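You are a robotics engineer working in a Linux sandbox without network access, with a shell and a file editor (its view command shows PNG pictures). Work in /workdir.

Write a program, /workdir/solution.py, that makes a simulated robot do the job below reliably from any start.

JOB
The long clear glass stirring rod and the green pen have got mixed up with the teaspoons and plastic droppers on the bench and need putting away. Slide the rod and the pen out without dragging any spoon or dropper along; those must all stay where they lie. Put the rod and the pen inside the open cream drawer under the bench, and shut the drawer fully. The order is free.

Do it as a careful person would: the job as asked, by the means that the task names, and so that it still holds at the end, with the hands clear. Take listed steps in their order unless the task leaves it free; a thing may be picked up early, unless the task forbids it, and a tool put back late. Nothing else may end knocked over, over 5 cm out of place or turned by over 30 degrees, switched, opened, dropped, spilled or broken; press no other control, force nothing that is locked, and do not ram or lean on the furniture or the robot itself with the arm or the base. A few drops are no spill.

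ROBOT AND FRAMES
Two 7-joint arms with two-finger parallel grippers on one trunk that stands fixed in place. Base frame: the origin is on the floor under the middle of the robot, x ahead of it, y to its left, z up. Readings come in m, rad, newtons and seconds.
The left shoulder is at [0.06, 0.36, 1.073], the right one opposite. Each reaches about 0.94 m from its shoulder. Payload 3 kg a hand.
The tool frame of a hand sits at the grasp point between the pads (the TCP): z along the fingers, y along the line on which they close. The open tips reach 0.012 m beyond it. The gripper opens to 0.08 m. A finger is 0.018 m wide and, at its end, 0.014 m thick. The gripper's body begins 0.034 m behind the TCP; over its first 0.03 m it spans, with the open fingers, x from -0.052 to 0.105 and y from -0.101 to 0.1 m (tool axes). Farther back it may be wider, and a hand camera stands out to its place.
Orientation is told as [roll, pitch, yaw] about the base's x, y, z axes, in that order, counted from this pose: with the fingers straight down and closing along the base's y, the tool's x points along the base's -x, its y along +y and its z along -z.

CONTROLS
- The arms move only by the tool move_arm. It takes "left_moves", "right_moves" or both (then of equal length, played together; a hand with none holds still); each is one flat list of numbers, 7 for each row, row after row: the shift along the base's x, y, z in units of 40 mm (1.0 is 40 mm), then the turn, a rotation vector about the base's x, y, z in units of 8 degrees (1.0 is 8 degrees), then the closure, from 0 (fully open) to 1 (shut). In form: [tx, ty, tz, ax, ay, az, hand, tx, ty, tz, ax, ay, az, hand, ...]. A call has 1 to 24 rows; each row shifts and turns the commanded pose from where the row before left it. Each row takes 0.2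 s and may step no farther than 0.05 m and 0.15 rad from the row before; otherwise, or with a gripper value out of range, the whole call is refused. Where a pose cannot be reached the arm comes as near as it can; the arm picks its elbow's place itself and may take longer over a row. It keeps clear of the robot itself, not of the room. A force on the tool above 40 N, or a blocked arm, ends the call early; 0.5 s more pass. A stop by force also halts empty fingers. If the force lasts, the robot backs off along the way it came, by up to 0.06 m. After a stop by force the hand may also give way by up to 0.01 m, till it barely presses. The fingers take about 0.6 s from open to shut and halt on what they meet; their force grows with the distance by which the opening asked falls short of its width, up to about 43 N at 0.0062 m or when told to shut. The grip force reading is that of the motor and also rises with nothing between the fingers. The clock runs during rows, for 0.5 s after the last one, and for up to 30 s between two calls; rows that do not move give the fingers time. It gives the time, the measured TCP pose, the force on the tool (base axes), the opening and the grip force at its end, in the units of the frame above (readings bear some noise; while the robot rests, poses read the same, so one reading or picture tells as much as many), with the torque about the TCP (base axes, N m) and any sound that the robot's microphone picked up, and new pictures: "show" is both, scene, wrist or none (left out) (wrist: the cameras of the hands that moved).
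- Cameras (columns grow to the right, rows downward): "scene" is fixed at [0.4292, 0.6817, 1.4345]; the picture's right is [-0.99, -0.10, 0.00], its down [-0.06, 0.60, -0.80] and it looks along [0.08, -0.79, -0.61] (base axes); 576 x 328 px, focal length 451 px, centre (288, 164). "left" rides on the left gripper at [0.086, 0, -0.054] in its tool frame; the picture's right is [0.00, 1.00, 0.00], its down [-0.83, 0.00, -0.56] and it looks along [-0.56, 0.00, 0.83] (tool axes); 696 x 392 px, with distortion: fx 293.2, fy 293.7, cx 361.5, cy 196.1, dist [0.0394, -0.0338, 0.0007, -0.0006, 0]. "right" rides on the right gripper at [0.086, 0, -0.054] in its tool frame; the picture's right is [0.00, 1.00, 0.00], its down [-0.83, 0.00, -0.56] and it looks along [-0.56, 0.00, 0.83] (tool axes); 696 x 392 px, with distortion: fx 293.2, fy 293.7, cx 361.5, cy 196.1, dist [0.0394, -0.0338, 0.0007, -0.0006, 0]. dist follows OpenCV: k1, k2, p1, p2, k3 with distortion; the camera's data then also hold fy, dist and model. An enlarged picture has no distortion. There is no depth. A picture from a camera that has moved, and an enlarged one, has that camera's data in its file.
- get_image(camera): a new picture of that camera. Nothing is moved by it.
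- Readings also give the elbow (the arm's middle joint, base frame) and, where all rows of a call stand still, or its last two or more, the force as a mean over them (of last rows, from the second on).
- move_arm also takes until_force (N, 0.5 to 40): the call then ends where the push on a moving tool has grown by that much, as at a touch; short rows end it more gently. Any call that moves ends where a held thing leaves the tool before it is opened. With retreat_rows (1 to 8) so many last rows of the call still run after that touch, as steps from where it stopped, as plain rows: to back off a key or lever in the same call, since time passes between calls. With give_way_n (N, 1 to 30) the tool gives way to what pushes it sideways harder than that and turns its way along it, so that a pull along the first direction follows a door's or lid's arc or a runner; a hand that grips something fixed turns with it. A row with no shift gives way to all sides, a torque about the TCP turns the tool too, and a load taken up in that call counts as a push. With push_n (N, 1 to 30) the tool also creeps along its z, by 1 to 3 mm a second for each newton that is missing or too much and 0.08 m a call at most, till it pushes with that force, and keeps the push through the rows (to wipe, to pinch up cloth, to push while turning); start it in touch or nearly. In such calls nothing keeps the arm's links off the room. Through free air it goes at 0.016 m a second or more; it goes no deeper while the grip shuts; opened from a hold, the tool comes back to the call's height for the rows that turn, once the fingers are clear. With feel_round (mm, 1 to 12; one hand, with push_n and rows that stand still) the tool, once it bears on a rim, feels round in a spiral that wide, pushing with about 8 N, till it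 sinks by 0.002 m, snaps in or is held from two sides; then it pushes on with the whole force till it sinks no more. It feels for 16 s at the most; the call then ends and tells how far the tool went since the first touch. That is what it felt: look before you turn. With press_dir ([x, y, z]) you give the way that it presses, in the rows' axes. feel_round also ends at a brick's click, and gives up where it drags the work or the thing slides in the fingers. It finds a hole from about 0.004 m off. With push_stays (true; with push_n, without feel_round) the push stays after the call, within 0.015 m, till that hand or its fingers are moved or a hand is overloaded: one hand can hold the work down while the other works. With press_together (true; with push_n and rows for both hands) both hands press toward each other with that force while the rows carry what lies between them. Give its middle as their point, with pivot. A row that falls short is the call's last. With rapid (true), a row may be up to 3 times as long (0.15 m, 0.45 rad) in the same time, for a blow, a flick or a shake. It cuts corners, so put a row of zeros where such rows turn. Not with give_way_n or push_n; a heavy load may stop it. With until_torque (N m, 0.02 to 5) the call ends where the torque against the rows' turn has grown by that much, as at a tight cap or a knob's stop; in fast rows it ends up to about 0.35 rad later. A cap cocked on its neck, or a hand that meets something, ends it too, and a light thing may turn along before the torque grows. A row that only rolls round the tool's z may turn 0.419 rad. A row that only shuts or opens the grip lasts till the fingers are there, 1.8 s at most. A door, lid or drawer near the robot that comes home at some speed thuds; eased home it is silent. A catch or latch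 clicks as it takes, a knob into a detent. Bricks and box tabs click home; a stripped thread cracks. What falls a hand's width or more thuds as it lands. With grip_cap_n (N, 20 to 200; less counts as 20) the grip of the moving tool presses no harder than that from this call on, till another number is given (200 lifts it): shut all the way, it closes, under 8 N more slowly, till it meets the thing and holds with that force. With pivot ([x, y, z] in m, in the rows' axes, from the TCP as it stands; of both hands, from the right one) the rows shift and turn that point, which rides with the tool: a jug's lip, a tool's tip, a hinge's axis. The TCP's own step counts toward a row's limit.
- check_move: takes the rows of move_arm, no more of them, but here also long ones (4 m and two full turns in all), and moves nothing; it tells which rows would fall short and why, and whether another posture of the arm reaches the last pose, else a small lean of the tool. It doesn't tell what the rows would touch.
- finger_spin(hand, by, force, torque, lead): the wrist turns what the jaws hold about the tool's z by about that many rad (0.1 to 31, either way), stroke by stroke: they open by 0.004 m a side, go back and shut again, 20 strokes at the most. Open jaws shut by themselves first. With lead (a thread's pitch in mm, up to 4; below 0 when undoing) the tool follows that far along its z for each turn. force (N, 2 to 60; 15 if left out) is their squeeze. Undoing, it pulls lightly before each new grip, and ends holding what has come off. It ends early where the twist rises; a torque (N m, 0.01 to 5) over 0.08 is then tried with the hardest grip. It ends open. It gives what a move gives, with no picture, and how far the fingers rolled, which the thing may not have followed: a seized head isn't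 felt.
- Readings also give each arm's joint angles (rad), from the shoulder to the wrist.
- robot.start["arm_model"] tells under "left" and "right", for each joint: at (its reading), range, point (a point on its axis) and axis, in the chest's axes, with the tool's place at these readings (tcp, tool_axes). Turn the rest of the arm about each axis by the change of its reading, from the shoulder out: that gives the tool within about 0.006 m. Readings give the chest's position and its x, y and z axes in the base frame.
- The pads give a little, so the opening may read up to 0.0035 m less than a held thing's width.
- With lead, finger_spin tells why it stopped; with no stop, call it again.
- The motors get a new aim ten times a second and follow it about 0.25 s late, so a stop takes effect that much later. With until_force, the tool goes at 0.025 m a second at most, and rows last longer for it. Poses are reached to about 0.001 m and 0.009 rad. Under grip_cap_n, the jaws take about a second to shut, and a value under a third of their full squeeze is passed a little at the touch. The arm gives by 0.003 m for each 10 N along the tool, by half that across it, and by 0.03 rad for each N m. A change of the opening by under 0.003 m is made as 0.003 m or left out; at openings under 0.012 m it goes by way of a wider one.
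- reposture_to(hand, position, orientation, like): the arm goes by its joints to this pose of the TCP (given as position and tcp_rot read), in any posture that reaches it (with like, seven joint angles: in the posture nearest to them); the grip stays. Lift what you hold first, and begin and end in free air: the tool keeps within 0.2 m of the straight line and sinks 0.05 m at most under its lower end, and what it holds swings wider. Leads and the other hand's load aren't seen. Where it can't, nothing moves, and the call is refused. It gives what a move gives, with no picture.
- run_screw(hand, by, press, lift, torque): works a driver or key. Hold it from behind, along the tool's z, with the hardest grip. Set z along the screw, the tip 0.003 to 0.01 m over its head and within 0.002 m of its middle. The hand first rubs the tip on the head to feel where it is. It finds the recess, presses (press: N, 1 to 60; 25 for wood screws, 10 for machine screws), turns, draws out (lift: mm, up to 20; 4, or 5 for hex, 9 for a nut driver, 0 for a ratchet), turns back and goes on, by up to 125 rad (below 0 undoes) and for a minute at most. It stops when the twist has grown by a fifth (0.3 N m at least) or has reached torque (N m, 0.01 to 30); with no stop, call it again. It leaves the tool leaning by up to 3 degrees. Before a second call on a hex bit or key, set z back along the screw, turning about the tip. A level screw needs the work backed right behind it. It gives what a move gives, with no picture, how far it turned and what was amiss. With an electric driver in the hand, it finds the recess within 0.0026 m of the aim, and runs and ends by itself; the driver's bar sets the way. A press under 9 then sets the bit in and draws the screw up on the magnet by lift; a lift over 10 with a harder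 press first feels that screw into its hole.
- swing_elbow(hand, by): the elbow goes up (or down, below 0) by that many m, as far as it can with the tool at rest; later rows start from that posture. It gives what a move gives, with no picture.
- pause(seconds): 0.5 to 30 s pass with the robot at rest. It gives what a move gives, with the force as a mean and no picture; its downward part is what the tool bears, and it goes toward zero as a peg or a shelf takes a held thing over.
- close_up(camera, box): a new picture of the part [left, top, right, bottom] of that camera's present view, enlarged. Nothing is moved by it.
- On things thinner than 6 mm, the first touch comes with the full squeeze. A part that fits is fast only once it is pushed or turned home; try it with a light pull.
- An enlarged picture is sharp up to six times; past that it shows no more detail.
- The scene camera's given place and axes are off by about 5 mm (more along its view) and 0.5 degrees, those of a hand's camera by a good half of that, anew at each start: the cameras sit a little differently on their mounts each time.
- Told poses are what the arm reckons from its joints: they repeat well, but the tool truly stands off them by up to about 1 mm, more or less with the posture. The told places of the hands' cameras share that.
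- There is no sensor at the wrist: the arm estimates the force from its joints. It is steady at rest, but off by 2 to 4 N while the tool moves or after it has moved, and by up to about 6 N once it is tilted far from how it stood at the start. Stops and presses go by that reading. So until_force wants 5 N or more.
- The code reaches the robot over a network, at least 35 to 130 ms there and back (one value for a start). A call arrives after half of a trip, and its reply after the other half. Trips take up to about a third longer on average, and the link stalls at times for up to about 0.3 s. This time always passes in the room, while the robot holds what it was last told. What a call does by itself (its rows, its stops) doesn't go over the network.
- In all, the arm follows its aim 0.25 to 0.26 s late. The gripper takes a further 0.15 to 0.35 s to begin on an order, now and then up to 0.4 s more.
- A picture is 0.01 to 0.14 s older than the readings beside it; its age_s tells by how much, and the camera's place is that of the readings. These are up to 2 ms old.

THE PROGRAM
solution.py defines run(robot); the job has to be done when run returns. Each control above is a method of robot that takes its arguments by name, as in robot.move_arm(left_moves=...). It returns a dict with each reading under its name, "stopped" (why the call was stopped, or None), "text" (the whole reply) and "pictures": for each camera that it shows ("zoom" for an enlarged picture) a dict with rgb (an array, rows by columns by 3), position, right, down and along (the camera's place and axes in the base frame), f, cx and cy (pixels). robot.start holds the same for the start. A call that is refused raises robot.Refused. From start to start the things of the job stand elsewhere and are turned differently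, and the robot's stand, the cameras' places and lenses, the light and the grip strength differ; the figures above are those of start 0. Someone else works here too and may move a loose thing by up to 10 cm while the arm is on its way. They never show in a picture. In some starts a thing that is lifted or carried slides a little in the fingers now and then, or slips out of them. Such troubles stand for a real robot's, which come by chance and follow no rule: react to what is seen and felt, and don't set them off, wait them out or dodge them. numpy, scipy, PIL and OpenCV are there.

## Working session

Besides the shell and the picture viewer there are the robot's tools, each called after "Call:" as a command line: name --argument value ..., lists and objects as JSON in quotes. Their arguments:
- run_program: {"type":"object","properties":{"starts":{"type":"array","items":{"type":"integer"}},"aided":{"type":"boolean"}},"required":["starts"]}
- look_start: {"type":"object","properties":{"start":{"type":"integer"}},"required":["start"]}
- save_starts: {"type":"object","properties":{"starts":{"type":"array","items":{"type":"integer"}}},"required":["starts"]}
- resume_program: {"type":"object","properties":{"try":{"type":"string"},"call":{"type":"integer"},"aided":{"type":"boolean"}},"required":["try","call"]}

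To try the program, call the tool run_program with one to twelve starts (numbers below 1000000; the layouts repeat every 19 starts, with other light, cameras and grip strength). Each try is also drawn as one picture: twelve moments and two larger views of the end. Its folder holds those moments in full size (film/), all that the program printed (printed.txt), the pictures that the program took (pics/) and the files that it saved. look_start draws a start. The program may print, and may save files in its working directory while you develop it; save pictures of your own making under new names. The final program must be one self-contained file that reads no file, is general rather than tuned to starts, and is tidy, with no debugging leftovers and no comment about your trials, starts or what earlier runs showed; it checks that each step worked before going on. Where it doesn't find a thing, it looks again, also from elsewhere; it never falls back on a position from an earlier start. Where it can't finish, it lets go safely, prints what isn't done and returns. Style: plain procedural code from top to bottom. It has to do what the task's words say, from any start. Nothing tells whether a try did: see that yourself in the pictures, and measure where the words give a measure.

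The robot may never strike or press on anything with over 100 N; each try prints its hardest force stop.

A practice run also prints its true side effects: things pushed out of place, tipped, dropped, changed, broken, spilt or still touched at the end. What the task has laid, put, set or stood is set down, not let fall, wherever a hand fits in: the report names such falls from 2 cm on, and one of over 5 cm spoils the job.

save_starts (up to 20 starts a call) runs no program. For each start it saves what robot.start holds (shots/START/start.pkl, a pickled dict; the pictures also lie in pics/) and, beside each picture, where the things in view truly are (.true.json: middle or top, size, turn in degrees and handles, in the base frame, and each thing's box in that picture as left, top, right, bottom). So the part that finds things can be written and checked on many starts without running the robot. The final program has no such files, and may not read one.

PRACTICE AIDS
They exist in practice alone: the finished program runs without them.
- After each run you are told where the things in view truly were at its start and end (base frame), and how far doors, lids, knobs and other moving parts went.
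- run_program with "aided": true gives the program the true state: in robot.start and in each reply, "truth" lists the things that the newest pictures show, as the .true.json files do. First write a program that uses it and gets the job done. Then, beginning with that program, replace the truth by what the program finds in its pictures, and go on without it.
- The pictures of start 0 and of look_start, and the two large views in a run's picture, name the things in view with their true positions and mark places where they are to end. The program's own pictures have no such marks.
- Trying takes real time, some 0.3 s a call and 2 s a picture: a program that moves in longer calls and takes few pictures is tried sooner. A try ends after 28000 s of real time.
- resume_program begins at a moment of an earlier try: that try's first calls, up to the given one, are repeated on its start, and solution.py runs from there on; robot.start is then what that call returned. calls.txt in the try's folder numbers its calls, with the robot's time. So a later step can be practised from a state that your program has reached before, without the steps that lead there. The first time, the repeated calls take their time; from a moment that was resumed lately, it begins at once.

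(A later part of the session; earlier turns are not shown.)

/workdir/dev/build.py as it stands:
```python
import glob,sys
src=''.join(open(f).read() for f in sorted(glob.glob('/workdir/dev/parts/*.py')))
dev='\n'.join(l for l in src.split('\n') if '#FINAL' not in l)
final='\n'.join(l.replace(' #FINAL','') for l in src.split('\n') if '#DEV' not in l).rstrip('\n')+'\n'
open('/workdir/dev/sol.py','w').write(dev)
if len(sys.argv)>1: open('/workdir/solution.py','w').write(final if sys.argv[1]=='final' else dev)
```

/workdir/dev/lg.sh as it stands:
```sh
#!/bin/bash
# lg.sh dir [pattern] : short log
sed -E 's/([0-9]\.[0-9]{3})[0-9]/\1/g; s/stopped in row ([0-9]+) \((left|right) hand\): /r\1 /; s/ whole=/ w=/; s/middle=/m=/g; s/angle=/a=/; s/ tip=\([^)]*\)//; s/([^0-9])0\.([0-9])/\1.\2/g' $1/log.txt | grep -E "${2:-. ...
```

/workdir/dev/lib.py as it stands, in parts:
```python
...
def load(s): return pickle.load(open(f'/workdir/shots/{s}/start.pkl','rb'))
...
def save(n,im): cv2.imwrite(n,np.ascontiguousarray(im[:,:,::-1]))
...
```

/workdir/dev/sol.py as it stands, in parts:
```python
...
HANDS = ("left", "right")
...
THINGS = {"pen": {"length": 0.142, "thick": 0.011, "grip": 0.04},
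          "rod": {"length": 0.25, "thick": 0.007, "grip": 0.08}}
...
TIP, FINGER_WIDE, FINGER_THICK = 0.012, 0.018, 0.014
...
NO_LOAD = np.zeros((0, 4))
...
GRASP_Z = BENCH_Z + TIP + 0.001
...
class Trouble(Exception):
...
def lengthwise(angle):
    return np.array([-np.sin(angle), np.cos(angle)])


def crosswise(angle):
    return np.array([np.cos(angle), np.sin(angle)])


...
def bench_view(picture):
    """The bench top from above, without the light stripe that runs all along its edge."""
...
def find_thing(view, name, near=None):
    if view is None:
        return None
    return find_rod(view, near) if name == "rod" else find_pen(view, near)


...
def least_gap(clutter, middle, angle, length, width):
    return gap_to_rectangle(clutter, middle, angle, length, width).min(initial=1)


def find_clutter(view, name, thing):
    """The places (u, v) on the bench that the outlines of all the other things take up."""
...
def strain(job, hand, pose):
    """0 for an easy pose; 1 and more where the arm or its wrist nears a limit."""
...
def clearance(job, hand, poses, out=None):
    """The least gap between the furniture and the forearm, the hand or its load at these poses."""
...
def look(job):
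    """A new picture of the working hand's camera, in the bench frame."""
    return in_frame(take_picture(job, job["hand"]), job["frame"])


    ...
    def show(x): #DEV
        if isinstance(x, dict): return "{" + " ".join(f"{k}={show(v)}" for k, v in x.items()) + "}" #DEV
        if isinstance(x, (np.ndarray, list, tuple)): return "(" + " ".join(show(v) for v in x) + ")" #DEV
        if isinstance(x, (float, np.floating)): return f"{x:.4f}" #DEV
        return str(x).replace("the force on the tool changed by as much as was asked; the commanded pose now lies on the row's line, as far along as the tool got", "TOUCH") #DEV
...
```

Call:
run_program --starts '[110,111,112,113,114,115,116,117,118,1119,2120,3121]'

```text
start 110: the program ran to its end; ended at 187 s after 110 calls; force stops 0; side effects: none; picture: runs/017_start110/film.png
truly, at the start (base frame, m): stirring rod middle [0.607, 0.118, 0.803], turned -111.0 degrees; valves drawer middle [0.51, 0.03, 0.622], slid to 0.25 (shut 0.0, open 0.38); pen middle [0.598, 0.339, 0.805], turned -90.0 degrees; teaspoon middle [0.688, 0.204, 0.807], turned 91.0 degrees; dropper middle [0.76, -0.051, 0.807], turned 20.0 degrees; teaspoon middle [0.625, -0.091, 0.807], turned 70.0 degrees; left instrument stand zero dial middle [0.74, 0.183, 1.174], turned to 120.0 degrees (shut 0.0, open 240.0); left instrument stand flow dial middle [0.72, 0.128, 0.86], turned to 0.0 degrees (shut 0.0, open 240.0); left instrument stand range dial middle [0.74, 0.128, 1.174], turned to 0.0 degrees (shut 0.0, open 240.0); dropper middle [0.67, 0.409, 0.807], turned -100.0 degrees; teaspoon middle [0.625, 0.539, 0.807], turned -70.0 degrees; bottle cap middle [0.74, -0.496, 0.963], turned -90.0 degrees
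truly, at the end (base frame, m): valves drawer middle [0.76, 0.03, 0.622], slid to 0.0 (shut 0.0, open 0.38); teaspoon middle [0.688, 0.204, 0.807], turned 91.0 degrees; dropper middle [0.76, -0.051, 0.807], turned 20.0 degrees; teaspoon middle [0.625, -0.091, 0.807], turned 70.0 degrees; left instrument stand flow dial middle [0.72, 0.128, 0.86], turned to 0.0 degrees (shut 0.0, open 240.0); bottle cap middle [0.74, -0.496, 0.963], turned -90.0 degrees; left instrument stand range dial middle [0.74, 0.128, 1.174], turned to 0.0 degrees (shut 0.0, open 240.0); left instrument stand zero dial middle [0.74, 0.183, 1.174], turned to 120.0 degrees (shut 0.0, open 240.0); lab bottle middle [0.74, -0.496, 0.892], turned -90.0 degrees
truly, parts that move: valves drawer slides from 0 (shut) to 380 (open) mm: 250 at the start, -0 to 310.9 on the way, 0 at the end; left instrument stand zero dial turns from 0 (shut) to 240 (open) degrees: 120 at the start, 120 to 120 on the way, 120 at the end; left instrument stand flow dial turns from 0 (shut) to 240 (open) degrees: 0 at the start, 0 to 0 on the way, 0 at the end; left instrument stand range dial turns from 0 (shut) to 240 (open) degrees: 0 at the start, 0 to 0 on the way, 0 at the end; eluents cupboard door turns from 0 (shut) to 100 (open) degrees: 0 at the start, 0 to 0 on the way, 0 at the end
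Setback: the pen no longer lies where it was seen.
Setback: the rod no longer lies where it was seen.
The rod and the pen are in the drawer, and the drawer is shut.

start 111: the program ran to its end; ended at 152 s after 89 calls; force stops 0; side effects: none; picture: runs/017_start111/film.png
truly, at the start (base frame, m): stirring rod middle [0.57, 0.07, 0.803], turned -90.0 degrees; valves drawer middle [0.46, -0.02, 0.622], slid to 0.25 (shut 0.0, open 0.38); pen middle [0.57, 0.32, 0.805], turned -90.0 degrees; teaspoon middle [0.608, 0.051, 0.807], turned 95.0 degrees; dropper middle [0.672, 0.125, 0.807], turned -90.0 degrees; dropper middle [0.62, 0.35, 0.807], turned -100.0 degrees; teaspoon middle [0.575, 0.48, 0.807], turned -70.0 degrees; teaspoon middle [0.575, -0.15, 0.807], turned 70.0 degrees; left instrument stand flow dial middle [0.67, 0.078, 0.86], turned to 0.0 degrees (shut 0.0, open 240.0)
truly, at the end (base frame, m): valves drawer middle [0.71, -0.02, 0.622], slid to 0.0 (shut 0.0, open 0.38); teaspoon middle [0.608, 0.051, 0.807], turned 95.0 degrees; dropper middle [0.672, 0.125, 0.807], turned -90.0 degrees; teaspoon middle [0.575, -0.15, 0.807], turned 70.0 degrees; left instrument stand flow dial middle [0.67, 0.078, 0.86], turned to 0.0 degrees (shut 0.0, open 240.0); bottle cap middle [0.69, -0.546, 0.963], turned -90.0 degrees; lab bottle middle [0.69, -0.546, 0.892], turned -90.0 degrees; left instrument stand range dial middle [0.69, 0.078, 1.174], turned to 0.0 degrees (shut 0.0, open 240.0); carbonate eluent line middle [0.727, -0.612, 0.957]
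truly, parts that move: valves drawer slides from 0 (shut) to 380 (open) mm: 250 at the start, -0 to 306.3 on the way, 0 at the end; left instrument stand flow dial turns from 0 (shut) to 240 (open) degrees: 0 at the start, 0 to 0 on the way, 0 at the end; left instrument stand range dial turns from 0 (shut) to 240 (open) degrees: 0 at the start, 0 to 0 on the way, 0 at the end
The rod and the pen are in the drawer, and the drawer is shut.

start 112: the program ran to its end; ended at 134 s after 91 calls; force stops 0; side effects: none; picture: runs/017_start112/film.png
truly, at the start (base frame, m): stirring rod middle [0.569, 0.441, 0.803], turned -58.0 degrees; valves drawer middle [0.516, 0.347, 0.622], slid to 0.25 (shut 0.0, open 0.38); pen middle [0.419, 0.6, 0.805], turned 157.0 degrees; teaspoon middle [0.768, 0.66, 0.807], turned -138.0 degrees; dropper middle [0.801, 0.473, 0.807], turned 17.0 degrees; left instrument stand zero dial middle [0.571, 0.617, 1.174], turned to 120.0 degrees (shut 0.0, open 240.0); left instrument stand range dial middle [0.61, 0.578, 1.174], turned to 0.0 degrees (shut 0.0, open 240.0); left instrument stand flow dial middle [0.595, 0.564, 0.86], turned to 0.0 degrees (shut 0.0, open 240.0); dropper middle [0.46, 0.686, 0.807], turned -55.0 degrees; teaspoon middle [0.336, 0.746, 0.807], turned -25.0 degrees; teaspoon middle [0.781, 0.301, 0.807], turned 115.0 degrees
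truly, at the end (base frame, m): valves drawer middle [0.693, 0.523, 0.622], slid to 0.0 (shut 0.0, open 0.38); pen middle [0.502, 0.606, 0.805], turned 156.0 degrees; teaspoon middle [0.768, 0.66, 0.807], turned -138.0 degrees; dropper middle [0.801, 0.473, 0.807], turned 17.0 degrees; left instrument stand flow dial middle [0.595, 0.564, 0.86], turned to 0.0 degrees (shut 0.0, open 240.0); left instrument stand range dial middle [0.61, 0.578, 1.174], turned to 0.0 degrees (shut 0.0, open 240.0); teaspoon middle [0.781, 0.301, 0.807], turned 115.0 degrees; left instrument stand zero dial middle [0.571, 0.617, 1.174], turned to 120.0 degrees (shut 0.0, open 240.0)
truly, parts that move: valves drawer slides from 0 (shut) to 380 (open) mm: 250 at the start, -0 to 288.3 on the way, 0 at the end; left instrument stand zero dial turns from 0 (shut) to 240 (open) degrees: 120 at the start, 120 to 120 on the way, 120 at the end; left instrument stand range dial turns from 0 (shut) to 240 (open) degrees: 0 at the start, 0 to 0 on the way, 0 at the end; left instrument stand flow dial turns from 0 (shut) to 240 (open) degrees: 0 at the start, 0 to 0 on the way, 0 at the end; eluents cupboard door turns from 0 (shut) to 100 (open) degrees: 0 at the start, 0 to 0 on the way, 0 at the end
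Setback: the pen no longer lies where it was seen.
Setback: no hand gets at the pen.
Setback: no hand gets at the pen.
Setback: no hand gets at the pen.
Setback: no hand gets at the pen.
Setback: no hand gets at the pen.
Not done: the pen is not put away.

start 113: the program ran to its end; ended at 163 s after 99 calls; force stops 0; side effects: none; picture: runs/017_start113/film.png
truly, at the start (base frame, m): stirring rod middle [0.65, 0.012, 0.803], turned -100.0 degrees; valves drawer middle [0.56, -0.17, 0.622], slid to 0.25 (shut 0.0, open 0.38); pen middle [0.67, 0.258, 0.805], turned -90.0 degrees; teaspoon middle [0.723, 0.05, 0.807], turned 89.0 degrees; dropper middle [0.815, -0.274, 0.807], turned -40.0 degrees; left instrument stand zero dial middle [0.79, -0.017, 1.174], turned to 120.0 degrees (shut 0.0, open 240.0); teaspoon middle [0.675, -0.212, 0.807], turned 70.0 degrees; left instrument stand range dial middle [0.79, -0.072, 1.174], turned to 0.0 degrees (shut 0.0, open 240.0); dropper middle [0.72, 0.288, 0.807], turned -100.0 degrees; teaspoon middle [0.675, 0.418, 0.807], turned -70.0 degrees; left instrument stand flow dial middle [0.77, -0.072, 0.86], turned to 0.0 degrees (shut 0.0, open 240.0); bottle cap middle [0.79, -0.696, 0.963], turned -90.0 degrees; lab bottle middle [0.79, -0.696, 0.892], turned -90.0 degrees
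truly, at the end (base frame, m): valves drawer middle [0.81, -0.17, 0.622], slid to -0.0 (shut 0.0, open 0.38); teaspoon middle [0.723, 0.05, 0.807], turned 89.0 degrees; dropper middle [0.815, -0.274, 0.807], turned -40.0 degrees; teaspoon middle [0.675, -0.212, 0.807], turned 70.0 degrees; left instrument stand flow dial middle [0.77, -0.072, 0.86], turned to 0.0 degrees (shut 0.0, open 240.0); left instrument stand range dial middle [0.79, -0.072, 1.174], turned to 0.0 degrees (shut 0.0, open 240.0); left instrument stand zero dial middle [0.79, -0.017, 1.174], turned to 120.0 degrees (shut 0.0, open 240.0)
truly, parts that move: valves drawer slides from 0 (shut) to 380 (open) mm: 250 at the start, -0 to 308.1 on the way, -0 at the end; left instrument stand zero dial turns from 0 (shut) to 240 (open) degrees: 120 at the start, 120 to 120 on the way, 120 at the end; left instrument stand range dial turns from 0 (shut) to 240 (open) degrees: 0 at the start, 0 to 0 on the way, 0 at the end; left instrument stand flow dial turns from 0 (shut) to 240 (open) degrees: 0 at the start, 0 to 0 on the way, 0 at the end; eluents cupboard door turns from 0 (shut) to 100 (open) degrees: 0 at the start, 0 to 0 on the way, 0 at the end
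Setback: the pen no longer lies where it was seen.
The rod and the pen are in the drawer, and the drawer is shut.

start 114: the program ran to its end; ended at 170 s after 100 calls; force stops 0; side effects: none; picture: runs/017_start114/film.png
truly, at the start (base frame, m): stirring rod middle [0.72, -0.068, 0.803], turned -90.0 degrees; valves drawer middle [0.61, -0.12, 0.622], slid to 0.25 (shut 0.0, open 0.38); pen middle [0.712, 0.158, 0.805], turned 90.0 degrees; teaspoon middle [0.836, -0.132, 0.807], turned 149.0 degrees; dropper middle [0.892, -0.28, 0.807], turned 19.0 degrees; teaspoon middle [0.725, -0.288, 0.807], turned 70.0 degrees; left instrument stand zero dial middle [0.84, 0.033, 1.174], turned to 120.0 degrees (shut 0.0, open 240.0); left instrument stand range dial middle [0.84, -0.022, 1.174], turned to 0.0 degrees (shut 0.0, open 240.0); dropper middle [0.77, 0.212, 0.807], turned -100.0 degrees; left instrument stand flow dial middle [0.82, -0.022, 0.86], turned to 0.0 degrees (shut 0.0, open 240.0); teaspoon middle [0.725, 0.342, 0.807], turned -70.0 degrees
truly, at the end (base frame, m): stirring rod middle [0.848, -0.11, 0.587], turned -90.0 degrees; valves drawer middle [0.86, -0.12, 0.622], slid to 0.0 (shut 0.0, open 0.38); pen middle [0.884, -0.06, 0.588], turned 90.0 degrees; teaspoon middle [0.836, -0.132, 0.807], turned 149.0 degrees; dropper middle [0.892, -0.28, 0.807], turned 19.0 degrees; teaspoon middle [0.725, -0.288, 0.807], turned 70.0 degrees; left instrument stand flow dial middle [0.82, -0.022, 0.86], turned to 0.0 degrees (shut 0.0, open 240.0)
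truly, parts that move: valves drawer slides from 0 (shut) to 380 (open) mm: 250 at the start, -0 to 308.9 on the way, 0 at the end; left instrument stand zero dial turns from 0 (shut) to 240 (open) degrees: 120 at the start, 120 to 120 on the way, 120 at the end; left instrument stand range dial turns from 0 (shut) to 240 (open) degrees: 0 at the start, 0 to 0 on the way, 0 at the end; left instrument stand flow dial turns from 0 (shut) to 240 (open) degrees: 0 at the start, 0 to 0 on the way, 0 at the end; eluents cupboard door turns from 0 (shut) to 100 (open) degrees: 0 at the start, 0 to 0 on the way, 0 at the end
Setback: the pen no longer lies where it was seen.
The rod and the pen are in the drawer, and the drawer is shut.

start 115: the program ran to its end; ended at 170 s after 102 calls; force stops 0; side effects: none; picture: runs/017_start115/film.png
truly, at the start (base frame, m): stirring rod middle [0.772, 0.228, 0.803], turned -39.0 degrees; valves drawer middle [0.622, 0.099, 0.622], slid to 0.25 (shut 0.0, open 0.38); pen middle [0.443, 0.433, 0.805], turned -45.0 degrees; teaspoon middle [0.578, 0.37, 0.807], turned -35.0 degrees; dropper middle [0.862, 0.289, 0.807], turned 64.0 degrees; dropper middle [0.457, 0.49, 0.807], turned -55.0 degrees; teaspoon middle [0.334, 0.55, 0.807], turned -25.0 degrees; teaspoon middle [0.779, 0.105, 0.807], turned 115.0 degrees; left instrument stand zero dial middle [0.677, 0.37, 1.174], turned to 120.0 degrees (shut 0.0, open 240.0); left instrument stand flow dial middle [0.702, 0.317, 0.86], turned to 0.0 degrees (shut 0.0, open 240.0); left instrument stand range dial middle [0.716, 0.331, 1.174], turned to 0.0 degrees (shut 0.0, open 240.0)
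truly, at the end (base frame, m): valves drawer middle [0.799, 0.276, 0.622], slid to 0.0 (shut 0.0, open 0.38); teaspoon middle [0.578, 0.37, 0.807], turned -35.0 degrees; dropper middle [0.862, 0.289, 0.807], turned 64.0 degrees; teaspoon middle [0.779, 0.105, 0.807], turned 115.0 degrees; left instrument stand flow dial middle [0.702, 0.317, 0.86], turned to 0.0 degrees (shut 0.0, open 240.0); left instrument stand range dial middle [0.716, 0.331, 1.174], turned to 0.0 degrees (shut 0.0, open 240.0); left instrument stand zero dial middle [0.677, 0.37, 1.174], turned to 120.0 degrees (shut 0.0, open 240.0)
truly, parts that move: valves drawer slides from 0 (shut) to 380 (open) mm: 250 at the start, -0 to 309.6 on the way, 0 at the end; left instrument stand zero dial turns from 0 (shut) to 240 (open) degrees: 120 at the start, 120 to 120 on the way, 120 at the end; left instrument stand flow dial turns from 0 (shut) to 240 (open) degrees: 0 at the start, 0 to 0 on the way, 0 at the end; left instrument stand range dial turns from 0 (shut) to 240 (open) degrees: 0 at the start, 0 to 0 on the way, 0 at the end
Setback: the pen no longer lies where it was seen.
The rod and the pen are in the drawer, and the drawer is shut.

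start 116: the program ran to its end; ended at 161 s after 91 calls; force stops 0; side effects: none; picture: runs/017_start116/film.png
truly, at the start (base frame, m): stirring rod middle [0.786, -0.233, 0.803], turned 70.0 degrees; valves drawer middle [0.56, -0.17, 0.622], slid to 0.25 (shut 0.0, open 0.38); pen middle [0.667, -0.069, 0.805], turned 83.0 degrees; teaspoon middle [0.72, -0.024, 0.807], turned -80.0 degrees; dropper middle [0.9, -0.307, 0.807], turned 100.0 degrees; teaspoon middle [0.675, -0.354, 0.807], turned 70.0 degrees; dropper middle [0.72, 0.146, 0.807], turned -100.0 degrees; teaspoon middle [0.675, 0.276, 0.807], turned -70.0 degrees; left instrument stand flow dial middle [0.77, -0.072, 0.86], turned to 0.0 degrees (shut 0.0, open 240.0); left instrument stand zero dial middle [0.79, -0.017, 1.174], turned to 120.0 degrees (shut 0.0, open 240.0); left instrument stand range dial middle [0.79, -0.072, 1.174], turned to 0.0 degrees (shut 0.0, open 240.0)
truly, at the end (base frame, m): valves drawer middle [0.81, -0.17, 0.622], slid to 0.0 (shut 0.0, open 0.38); teaspoon middle [0.72, -0.024, 0.807], turned -80.0 degrees; dropper middle [0.9, -0.307, 0.807], turned 100.0 degrees; left instrument stand flow dial middle [0.77, -0.072, 0.86], turned to 0.0 degrees (shut 0.0, open 240.0); teaspoon middle [0.675, -0.354, 0.807], turned 70.0 degrees; left instrument stand range dial middle [0.79, -0.072, 1.174], turned to 0.0 degrees (shut 0.0, open 240.0); left instrument stand zero dial middle [0.79, -0.017, 1.174], turned to 120.0 degrees (shut 0.0, open 240.0)
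truly, parts that move: valves drawer slides from 0 (shut) to 380 (open) mm: 250 at the start, -0 to 309.5 on the way, 0 at the end; left instrument stand flow dial turns from 0 (shut) to 240 (open) degrees: 0 at the start, 0 to 0 on the way, 0 at the end; left instrument stand zero dial turns from 0 (shut) to 240 (open) degrees: 120 at the start, 120 to 120 on the way, 120 at the end; left instrument stand range dial turns from 0 (shut) to 240 (open) degrees: 0 at the start, 0 to 0 on the way, 0 at the end
The rod and the pen are in the drawer, and the drawer is shut.

start 117: the program ran to its end; ended at 155 s after 89 calls; force stops 0; side effects: none; picture: runs/017_start117/film.png
truly, at the start (base frame, m): stirring rod middle [0.72, -0.012, 0.803], turned -90.0 degrees; valves drawer middle [0.61, -0.12, 0.622], slid to 0.25 (shut 0.0, open 0.38); pen middle [0.72, 0.238, 0.805], turned -90.0 degrees; teaspoon middle [0.77, 0.098, 0.807], turned -80.0 degrees; dropper middle [0.88, -0.263, 0.807], turned 75.0 degrees; teaspoon middle [0.725, -0.232, 0.807], turned 70.0 degrees; teaspoon middle [0.725, 0.398, 0.807], turned -70.0 degrees; dropper middle [0.77, 0.268, 0.807], turned -100.0 degrees; left instrument stand zero dial middle [0.84, 0.033, 1.174], turned to 120.0 degrees (shut 0.0, open 240.0); left instrument stand flow dial middle [0.82, -0.022, 0.86], turned to 0.0 degrees (shut 0.0, open 240.0); left instrument stand range dial middle [0.84, -0.022, 1.174], turned to 0.0 degrees (shut 0.0, open 240.0); bottle cap middle [0.84, -0.646, 0.963], turned -90.0 degrees; lab bottle middle [0.84, -0.646, 0.892], turned -90.0 degrees
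truly, at the end (base frame, m): valves drawer middle [0.86, -0.12, 0.622], slid to 0.0 (shut 0.0, open 0.38); teaspoon middle [0.77, 0.098, 0.807], turned -80.0 degrees; dropper middle [0.88, -0.263, 0.807], turned 75.0 degrees; teaspoon middle [0.725, -0.232, 0.807], turned 70.0 degrees; left instrument stand flow dial middle [0.82, -0.022, 0.86], turned to 0.0 degrees (shut 0.0, open 240.0); left instrument stand range dial middle [0.84, -0.022, 1.174], turned to 0.0 degrees (shut 0.0, open 240.0); left instrument stand zero dial middle [0.84, 0.033, 1.174], turned to 120.0 degrees (shut 0.0, open 240.0)
truly, parts that move: valves drawer slides from 0 (shut) to 380 (open) mm: 250 at the start, -0 to 304.9 on the way, 0 at the end; left instrument stand zero dial turns from 0 (shut) to 240 (open) degrees: 120 at the start, 120 to 120 on the way, 120 at the end; left instrument stand flow dial turns from 0 (shut) to 240 (open) degrees: 0 at the start, 0 to 0 on the way, 0 at the end; left instrument stand range dial turns from 0 (shut) to 240 (open) degrees: 0 at the start, 0 to 0 on the way, 0 at the end; eluents cupboard door turns from 0 (shut) to 100 (open) degrees: 0 at the start, 0 to 0 on the way, 0 at the end
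The rod and the pen are in the drawer, and the drawer is shut.

start 118: the program ran to its end; ended at 161 s after 92 calls; force stops 0; side effects: none; picture: runs/017_start118/film.png
truly, at the start (base frame, m): stirring rod middle [0.672, 0.134, 0.803], turned -45.0 degrees; valves drawer middle [0.693, -0.042, 0.622], slid to 0.25 (shut 0.0, open 0.38); pen middle [0.508, 0.26, 0.805], turned 136.0 degrees; teaspoon middle [0.653, 0.226, 0.807], turned -39.0 degrees; dropper middle [0.779, 0.098, 0.807], turned -53.0 degrees; dropper middle [0.51, 0.367, 0.807], turned -55.0 degrees; teaspoon middle [0.386, 0.427, 0.807], turned -25.0 degrees; left instrument stand zero dial middle [0.747, 0.228, 1.174], turned to 120.0 degrees (shut 0.0, open 240.0); teaspoon middle [0.832, -0.018, 0.807], turned 115.0 degrees; left instrument stand range dial middle [0.786, 0.189, 1.174], turned to 0.0 degrees (shut 0.0, open 240.0); left instrument stand flow dial middle [0.772, 0.175, 0.86], turned to 0.0 degrees (shut 0.0, open 240.0)
truly, at the end (base frame, m): stirring rod middle [0.859, 0.127, 0.587], turned -45.0 degrees; valves drawer middle [0.87, 0.134, 0.622], slid to 0.0 (shut 0.0, open 0.38); pen middle [0.845, 0.193, 0.588], turned 135.0 degrees; teaspoon middle [0.653, 0.226, 0.807], turned -39.0 degrees; dropper middle [0.779, 0.098, 0.807], turned -53.0 degrees; teaspoon middle [0.386, 0.427, 0.807], turned -25.0 degrees; dropper middle [0.51, 0.367, 0.807], turned -55.0 degrees; teaspoon middle [0.832, -0.018, 0.807], turned 115.0 degrees; left instrument stand flow dial middle [0.772, 0.175, 0.86], turned to 0.0 degrees (shut 0.0, open 240.0); left instrument stand range dial middle [0.786, 0.189, 1.174], turned to 0.0 degrees (shut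 0.0, open 240.0); left instrument stand zero dial middle [0.747, 0.228, 1.174], turned to 120.0 degrees (shut 0.0, open 240.0)
truly, parts that move: valves drawer slides from 0 (shut) to 380 (open) mm: 250 at the start, -0 to 308.1 on the way, 0 at the end; left instrument stand zero dial turns from 0 (shut) to 240 (open) degrees: 120 at the start, 120 to 120 on the way, 120 at the end; left instrument stand range dial turns from 0 (shut) to 240 (open) degrees: 0 at the start, 0 to 0 on the way, 0 at the end; left instrument stand flow dial turns from 0 (shut) to 240 (open) degrees: 0 at the start, 0 to 0 on the way, 0 at the end; eluents cupboard door turns from 0 (shut) to 100 (open) degrees: 0 at the start, 0 to 0 on the way, 0 at the end
The rod and the pen are in the drawer, and the drawer is shut.

start 1119: the program ran to its end; ended at 167 s after 94 calls; force stops 0; side effects: none; picture: runs/017_start1119/film.png
truly, at the start (base frame, m): stirring rod middle [0.569, 0.441, 0.803], turned -58.0 degrees; valves drawer middle [0.516, 0.347, 0.622], slid to 0.25 (shut 0.0, open 0.38); pen middle [0.419, 0.6, 0.805], turned 157.0 degrees; teaspoon middle [0.768, 0.66, 0.807], turned -138.0 degrees; dropper middle [0.801, 0.473, 0.807], turned 17.0 degrees; left instrument stand zero dial middle [0.571, 0.617, 1.174], turned to 120.0 degrees (shut 0.0, open 240.0); left instrument stand range dial middle [0.61, 0.578, 1.174], turned to 0.0 degrees (shut 0.0, open 240.0); left instrument stand flow dial middle [0.595, 0.564, 0.86], turned to 0.0 degrees (shut 0.0, open 240.0); dropper middle [0.46, 0.686, 0.807], turned -55.0 degrees; teaspoon middle [0.336, 0.746, 0.807], turned -25.0 degrees
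truly, at the end (base frame, m): valves drawer middle [0.693, 0.523, 0.622], slid to 0.0 (shut 0.0, open 0.38); teaspoon middle [0.768, 0.66, 0.807], turned -138.0 degrees; dropper middle [0.801, 0.473, 0.807], turned 17.0 degrees; left instrument stand flow dial middle [0.595, 0.564, 0.86], turned to 0.0 degrees (shut 0.0, open 240.0); left instrument stand range dial middle [0.61, 0.578, 1.174], turned to 0.0 degrees (shut 0.0, open 240.0); teaspoon middle [0.781, 0.301, 0.807], turned 115.0 degrees; left instrument stand zero dial middle [0.571, 0.617, 1.174], turned to 120.0 degrees (shut 0.0, open 240.0)
truly, parts that move: valves drawer slides from 0 (shut) to 380 (open) mm: 250 at the start, -0 to 286.8 on the way, 0 at the end; left instrument stand zero dial turns from 0 (shut) to 240 (open) degrees: 120 at the start, 120 to 120 on the way, 120 at the end; left instrument stand range dial turns from 0 (shut) to 240 (open) degrees: 0 at the start, 0 to 0 on the way, 0 at the end; left instrument stand flow dial turns from 0 (shut) to 240 (open) degrees: 0 at the start, 0 to 0 on the way, 0 at the end; eluents cupboard door turns from 0 (shut) to 100 (open) degrees: 0 at the start, 0 to 0 on the way, 0 at the end
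Setback: the rod no longer lies where it was seen.
The rod and the pen are in the drawer, and the drawer is shut.

start 2120: the program ran to its end; ended at 165 s after 91 calls; force stops 0; side effects: none; picture: runs/017_start2120/film.png
truly, at the start (base frame, m): stirring rod middle [0.67, -0.045, 0.803], turned -90.0 degrees; valves drawer middle [0.56, -0.22, 0.622], slid to 0.25 (shut 0.0, open 0.38); pen middle [0.67, 0.205, 0.805], turned -90.0 degrees; teaspoon middle [0.753, 0.061, 0.807], turned -97.0 degrees; dropper middle [0.802, -0.291, 0.807], turned -160.0 degrees; left instrument stand zero dial middle [0.79, -0.067, 1.174], turned to 120.0 degrees (shut 0.0, open 240.0); dropper middle [0.72, 0.235, 0.807], turned -100.0 degrees; teaspoon middle [0.675, 0.365, 0.807], turned -70.0 degrees; left instrument stand range dial middle [0.79, -0.122, 1.174], turned to 0.0 degrees (shut 0.0, open 240.0); teaspoon middle [0.675, -0.265, 0.807], turned 70.0 degrees; left instrument stand flow dial middle [0.77, -0.122, 0.86], turned to 0.0 degrees (shut 0.0, open 240.0)
truly, at the end (base frame, m): valves drawer middle [0.81, -0.22, 0.622], slid to 0.0 (shut 0.0, open 0.38); teaspoon middle [0.753, 0.061, 0.807], turned -97.0 degrees; dropper middle [0.802, -0.291, 0.807], turned -160.0 degrees; teaspoon middle [0.675, -0.265, 0.807], turned 70.0 degrees; left instrument stand flow dial middle [0.77, -0.122, 0.86], turned to 0.0 degrees (shut 0.0, open 240.0); left instrument stand range dial middle [0.79, -0.122, 1.174], turned to 0.0 degrees (shut 0.0, open 240.0); left instrument stand zero dial middle [0.79, -0.067, 1.174], turned to 120.0 degrees (shut 0.0, open 240.0)
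truly, parts that move: valves drawer slides from 0 (shut) to 380 (open) mm: 250 at the start, -0 to 306.7 on the way, 0 at the end; left instrument stand zero dial turns from 0 (shut) to 240 (open) degrees: 120 at the start, 120 to 120 on the way, 120 at the end; left instrument stand range dial turns from 0 (shut) to 240 (open) degrees: 0 at the start, 0 to 0 on the way, 0 at the end; left instrument stand flow dial turns from 0 (shut) to 240 (open) degrees: 0 at the start, 0 to 0 on the way, 0 at the end; eluents cupboard door turns from 0 (shut) to 100 (open) degrees: 0 at the start, 0 to 0 on the way, 0 at the end
The rod and the pen are in the drawer, and the drawer is shut.

start 3121: the program ran to its end; ended at 163 s after 98 calls; force stops 0; side effects: none; picture: runs/017_start3121/film.png
truly, at the start (base frame, m): stirring rod middle [0.67, -0.176, 0.803], turned -90.0 degrees; valves drawer middle [0.56, -0.22, 0.622], slid to 0.25 (shut 0.0, open 0.38); pen middle [0.637, 0.061, 0.805], turned -93.0 degrees; teaspoon middle [0.79, -0.246, 0.807], turned -85.0 degrees; dropper middle [0.729, -0.166, 0.807], turned 85.0 degrees; left instrument stand zero dial middle [0.79, -0.067, 1.174], turned to 120.0 degrees (shut 0.0, open 240.0); dropper middle [0.72, 0.104, 0.807], turned -100.0 degrees; teaspoon middle [0.675, -0.396, 0.807], turned 70.0 degrees; teaspoon middle [0.675, 0.234, 0.807], turned -70.0 degrees; left instrument stand flow dial middle [0.77, -0.122, 0.86], turned to 0.0 degrees (shut 0.0, open 240.0); bottle cap middle [0.79, -0.746, 0.963], turned -90.0 degrees; lab bottle middle [0.79, -0.746, 0.892], turned -90.0 degrees
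truly, at the end (base frame, m): valves drawer middle [0.81, -0.22, 0.622], slid to 0.0 (shut 0.0, open 0.38); teaspoon middle [0.79, -0.246, 0.807], turned -85.0 degrees; dropper middle [0.729, -0.166, 0.807], turned 85.0 degrees; left instrument stand flow dial middle [0.77, -0.122, 0.86], turned to 0.0 degrees (shut 0.0, open 240.0); teaspoon middle [0.675, -0.396, 0.807], turned 70.0 degrees; left instrument stand range dial middle [0.79, -0.122, 1.174], turned to 0.0 degrees (shut 0.0, open 240.0); left instrument stand zero dial middle [0.79, -0.067, 1.174], turned to 120.0 degrees (shut 0.0, open 240.0)
truly, parts that move: valves drawer slides from 0 (shut) to 380 (open) mm: 250 at the start, -0 to 308.1 on the way, 0 at the end; left instrument stand zero dial turns from 0 (shut) to 240 (open) degrees: 120 at the start, 120 to 120 on the way, 120 at the end; left instrument stand flow dial turns from 0 (shut) to 240 (open) degrees: 0 at the start, 0 to 0 on the way, 0 at the end; eluents cupboard door turns from 0 (shut) to 100 (open) degrees: 0 at the start, 0 to 0 on the way, 0 at the end; left instrument stand range dial turns from 0 (shut) to 240 (open) degrees: 0 at the start, 0 to 0 on the way, 0 at the end
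Setback: the pen no longer lies where it was seen.
The rod and the pen are in the drawer, and the drawer is shut.
```

```bash
cd /workdir/dev; ./lg.sh ../runs/017_start112 "frame|found|plan|line|TROUBLE|LOOK" 170 | head -24; for d in ../runs/01[67]_*; do echo "${d#../runs/} $(./lg.sh $d '^found' 200 | sed -E 's/ w=.*//; s/found //' | tr '\n' ' ')"; done; cat t_g.py
```

```text
frame (.558 .388 .782) .699
LOOK 0 left 7.500 (-.030 .129 .999 -.001 -.119) {}
frame (.558 .388 .780)
LOOK 1 left 9.700 (-.200 .049 .970 .001 .146) {}
LOOK 2 left 21.300 (-.199 .049 .970 -.000 .154) {}
LOOK 3 left 23.300 (-.029 .129 1.000 .003 -.120) {}
found pen {m=(.049 .249) a=.375 w=True} 3730
plan {name=pen hand=left side=-1 pose=(.015 .278 .813 -1.195 .000) opening=.069 room=.015 gap=.059 aside=.021 m=-.040 cost=2.275}
LOOK 4 left 27.400 (.015 .278 .850 -1.197 -.003) {}
line pen {m=(.103 .206) a=.412 w=False}
TROUBLE the pen no longer lies where it was seen 27.400 (.015 .278 .850 -1.197 -.003) .079 ()
LOOK 5 left 32.200 (-.029 .129 1.000 -.000 -.119) {}
found pen {m=(.113 .193) a=.379 w=True} 3708
TROUBLE no hand gets at the pen 32.200 (-.029 .129 1.000 -.000 -.119) .079 ()
LOOK 6 left 35.500 (-.029 .129 1.000 -.001 -.119) {}
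found pen {m=(.113 .193) a=.386 w=True} 3706
TROUBLE no hand gets at the pen 35.500 (-.029 .129 1.000 -.001 -.119) .079 ()
LOOK 7 left 38.800 (-.029 .129 1.000 -.001 -.119) {}
found rod {m=(.044 .028) a=-.231 w=True score=.498} 3676
plan {name=rod hand=left side=-1 pose=(.044 .028 .813 -1.802 .000) opening=.023 room=.027 gap=.114 aside=0 m=-.000 cost=.000}
LOOK 8 left 46.700 (.044 .027 .851 -1.801 .000) {}
line rod {m=(.043 .024) a=-.222 w=False score=.438}
LOOK 9 left 48.200 (.044 .027 .851 -1.790 .000) {}
line rod {m=(.043 .024) a=-.222 w=False score=.430}
016_start100 pen {m=(.018 .278) a=-.092 rod {m=(.048 .045) a=-.008 
016_start101 pen {m=(.052 .318) a=-.034 rod {m=(.049 .069) a=.000 
016_start102 pen {m=(.023 .311) a=-.101 rod {m=(.006 .093) a=-.017 
016_start103 pen {m=(.017 .343) a=-.121 rod {m=(.050 .145) a=-.008 
016_start104 pen {m=(.021 .330) a=-.041 rod {m=(.051 .085) a=.000 
016_start105 pen {m=(.053 .338) a=-.032 pen {m=(.024 .397) a=-.039 rod {m=(.050 .122) a=.056 
016_start106 pen {m=(.052 .423) a=-.028 pen {m=(.035 .478) a=-.030 rod {m=(.050 .172) a=-.004 
016_start107 pen {m=(.040 .345) a=-.173 rod {m=(.051 .104) a=-.004 rod {m=(.013 .186) a=-.013 
016_start108 pen {m=(.053 .380) a=-.030 pen {m=(.026 .404) a=-.026 rod {m=(.050 .128) a=-.004 
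016_start109 pen {m=(.053 .391) a=-.047 rod {m=(.050 .140) a=-.013 
017_start110 pen {m=(.031 .307) a=-.030 pen {m=(.034 .362) a=-.038 rod {m=(.036 .085) a=-.370 rod {m=(.037 .087) a=-.370 
017_start111 pen {m=(.052 .337) a=-.036 rod {m=(.051 .087) a=.000 
017_start1119 pen {m=(.048 .249) a=.378 rod {m=(.044 .028) a=-.222 rod {m=(.094 .061) a=-.235 
017_start112 pen {m=(.049 .249) a=.375 pen {m=(.113 .193) a=.379 pen {m=(.113 .193) a=.386 rod {m=(.044 .028) a=-.231 pen {m=(.113 .193) a=.384 pen {m=(.113 .193) a=.384 pen {m=(.113 .193) a=.382 
017_start113 pen {m=(.054 .427) a=-.033 pen {m=(.037 .453) a=-.043 rod {m=(.030 .180) a=-.170 
017_start114 pen {m=(.042 .280) a=-.010 pen {m=(.028 .367) a=-.007 rod {m=(.048 .054) a=-.013 
017_start115 pen {m=(.053 .361) a=-.037 pen {m=(.047 .272) a=-.011 rod {m=(.137 -.015) a=.087 
017_start116 pen {m=(.047 .101) a=-.111 rod {m=(.164 -.074) a=-.362 
017_start117 pen {m=(.054 .355) a=-.042 rod {m=(.052 .105) a=.000 
017_start118 pen {m=(.019 .346) a=.013 rod {m=(.050 .136) a=-.004 
017_start2120 pen {m=(.054 .423) a=-.037 rod {m=(.050 .173) a=-.008 
017_start3121 pen {m=(.019 .279) a=-.092 pen {m=(.029 .207) a=-.083 rod {m=(.049 .042) a=.004 
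import lib,sol,pickle,numpy as np,v_clut,itertools,sys,time
from sol import *
f=sys.argv[1];name=sys.argv[2]
fr,me,h,r,tr=pickle.load(open(f,'rb'))
p=v_clut.look(f);v=bench_view(p);th=find_thing(v,name);cl=find_clutter(v,name,th)
job={'frame':fr,'hand':h,'load':NO_LOAD,'drawer_out':.308}
t=time.time();G=rank_grasps(job,name,th,cl);print(th,len(G),time.time()-t)
for g in G[:6]: print({k:np.round(x,3) if not isinstance(x,str) else x for k,x in g.items()}.values())
im=v_clut.show(p,name)
lib.save('r.png',cv2.resize(im,None,fx=2,fy=2))
```

View /workdir/runs/017_start112/film.png

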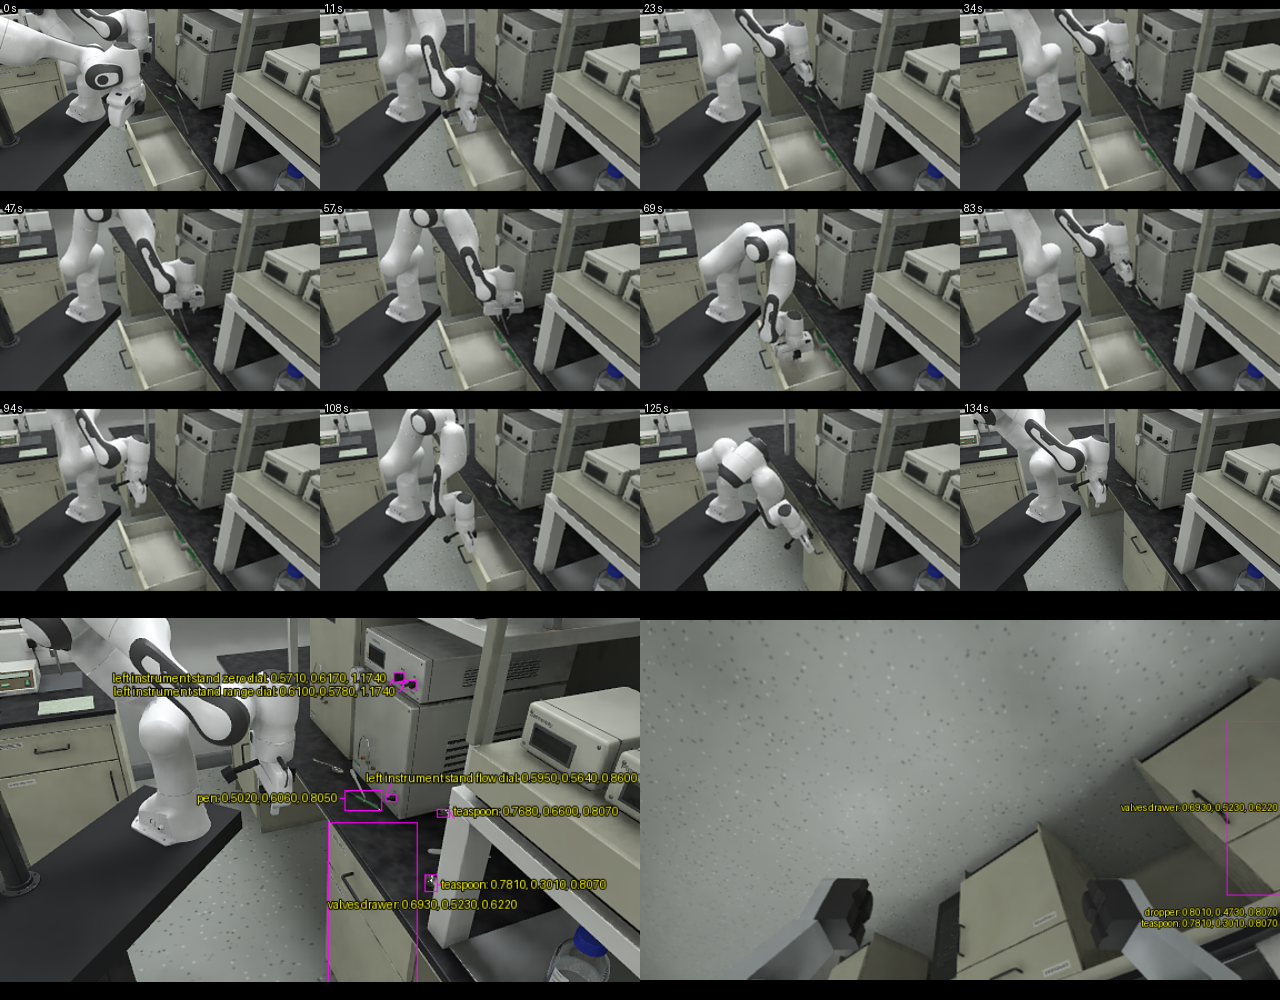

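```bash
cd /workdir/dev; cp -r parts parts_v2; cat > parts/75_rake.py <<'E'
# ---------------------------------------------------------------- drawing a deep-lying thing nearer

def free_pull(name, thing, clutter, lever, tips, yaw):
    """How far fingertips may draw the thing toward the bench's edge, and how deep it then lies.

    A pull off the thing's middle, by that lever, turns it as well.
    """
    size, angle = THINGS[name], thing["angle"]
    point, free = thing["middle"] + lever * lengthwise(angle), (0, thing["middle"][0])
    for pull in np.arange(0, 0.08, 0.005):
        middle = point - [pull, 0] - lever * lengthwise(angle)
        gaps = [least_gap(clutter, tip - [pull, 0], yaw, FINGER_THICK, FINGER_WIDE) for tip in tips]
        gaps.append(least_gap(clutter, middle, angle, size["length"], size["thick"]))
        if min(gaps) < 0.004 or min(middle[0], point[0] - pull) < 0.035:
            break
        free = (pull, middle[0])
        angle += 0.005 * np.cos(angle) * lever / (lever ** 2 + size["length"] ** 2 / 12)
    return free


def rate_rake(job, name, thing, clutter, hand, along, finger, yaw, pitch):
    """The stroke with one open finger behind the thing, that far along it, with its cost."""
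    size, angle = THINGS[name], thing["angle"]
    footprint = np.abs(crosswise(angle - yaw)) @ [FINGER_WIDE, FINGER_THICK]
    behind = (size["thick"] + footprint) / 2 + 0.002
    tip = thing["middle"] + along * lengthwise(angle) + behind * crosswise(angle)
    other = tip + finger * (0.08 + FINGER_THICK) * lengthwise(yaw)
    place = (tip + other) / 2 + TIP * np.sin(pitch) * crosswise(yaw)
    pose = np.array([*place, GRASP_Z + 0.002, yaw, pitch])
    if least_gap(other[None], thing["middle"], angle, size["length"], 0) < behind:
        return None
    both = least_gap(other[None], thing["middle"] + [0.02, 0], angle, size["length"], 0.04) == 0
    pull, depth = free_pull(name, thing, clutter, 0 if both else along, (tip, other), yaw)
    effort = strain(job, hand, pose)
    if pull < 0.015 or effort > 1:
        return None
    room = clearance(job, hand, [pose, pose + [0, 0, 0.018, 0, 0]])
    if room < 0.003:
        return None
    cost = ((max(0, 0.012 - room) / 0.004) ** 2 + (depth / 0.04) ** 2 + 2 * effort ** 2
            + (along / size["length"] / 0.3) ** 2 + 0.5 * (hand != job["hand"]))
    return {"hand": hand, "pose": pose, "pull": pull, "cost": cost,
            "along": along, "room": room, "depth": depth, "both": both, #DEV
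            }


def rank_rakes(job, name, thing, clutter):
    """The strokes that keep clear of the furniture and the clutter, the best first."""
    half = THINGS[name]["length"] / 2 - 0.01
    choices = itertools.product(HANDS, np.linspace(-half, half, 13), (-1, 1),
                                (-0.3, -0.15, 0, 0.15, 0.3), (-0.25, -0.35, -0.45))
    rakes = [rate_rake(job, name, thing, clutter, *choice) for choice in choices]
    return sorted(filter(None, rakes), key=lambda rake: rake["cost"])


E
python3 build.py; cat v_clut.py | head -20; cat > t_r.py <<'E'
import lib,sol,pickle,numpy as np,v_clut,itertools,sys,time
from sol import *
f=sys.argv[1];name=sys.argv[2]
fr,me,h,r,tr=pickle.load(open(f,'rb'))
p=v_clut.look(f);v=bench_view(p);th=find_thing(v,name);cl=find_clutter(v,name,th)
job={'frame':fr,'hand':h,'load':NO_LOAD,'drawer_out':.308}
t=time.time();G=rank_rakes(job,name,th,cl);print(th,len(G),time.time()-t)
for g in G[:6]: print(*[f"{k}={np.round(x,3) if not isinstance(x,str) else x}" for k,x in g.items()])
im=v_clut.show(p,name)
lib.save('r.png',cv2.resize(im,None,fx=2,fy=2))
E
python3 t_r.py ../runs/017_start112/look05.pkl pen
```

```text
import lib,sol,pickle,numpy as np,cv2,sys,glob
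sol.note=lambda *a:None
def show(p,name,near=None):
    v=sol.bench_view(p);th=sol.find_thing(v,name,near)
    g=sol.level_grid(np.arange(.24,-.01,-.001),np.arange(.55,-.2,-.001),.804)
    im,seen=sol.look_up(p,p['rgb'],g);im=(255*(im/255.)**.6).astype('u1');im[~seen]=(0,0,90)
    px=lambda q:(int(round((.55-q[1])*1000)),int(round((.24-q[0])*1000)))
    if th:
        for q in sol.find_clutter(v,name,th): cv2.circle(im,px(q),0,(255,0,0),-1)
        L=sol.THINGS[name]['length']/2*sol.lengthwise(th['angle'])
        for q in (th['middle']+L,th['middle']-L,th['middle']): cv2.circle(im,px(q),5,(255,255,0),1)
    return im
def look(f):
    fr,me,h,r,tr=pickle.load(open(f,'rb'));return sol.in_frame(sol.read_picture(r,h,me[h]),fr)
if __name__=='__main__':
    ims=[]
    for s,k,n in [(1,2,'rod'),(2,2,'pen'),(7,2,'pen'),(12,2,'rod'),(15,2,'rod'),(17,1,'pen')]:
        fr,me,data=pickle.load(open(f'../runs/006_start{s}/survey.pkl','rb'));r,h=data[k]
        ims.append(show(sol.in_frame(sol.read_picture(r,h,me[h]),fr),n))
    for k in (2,3,4,5): ims.append(show(look(f'../runs/007_start3/look0{k}.pkl'),'pen'))
{'middle': array([0.11355452, 0.19354089]), 'angle': np.float64(0.3794721760671693), 'tip': array([-0.37043025,  0.92886029]), 'whole': np.True_} 0 0.4196922779083252
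```

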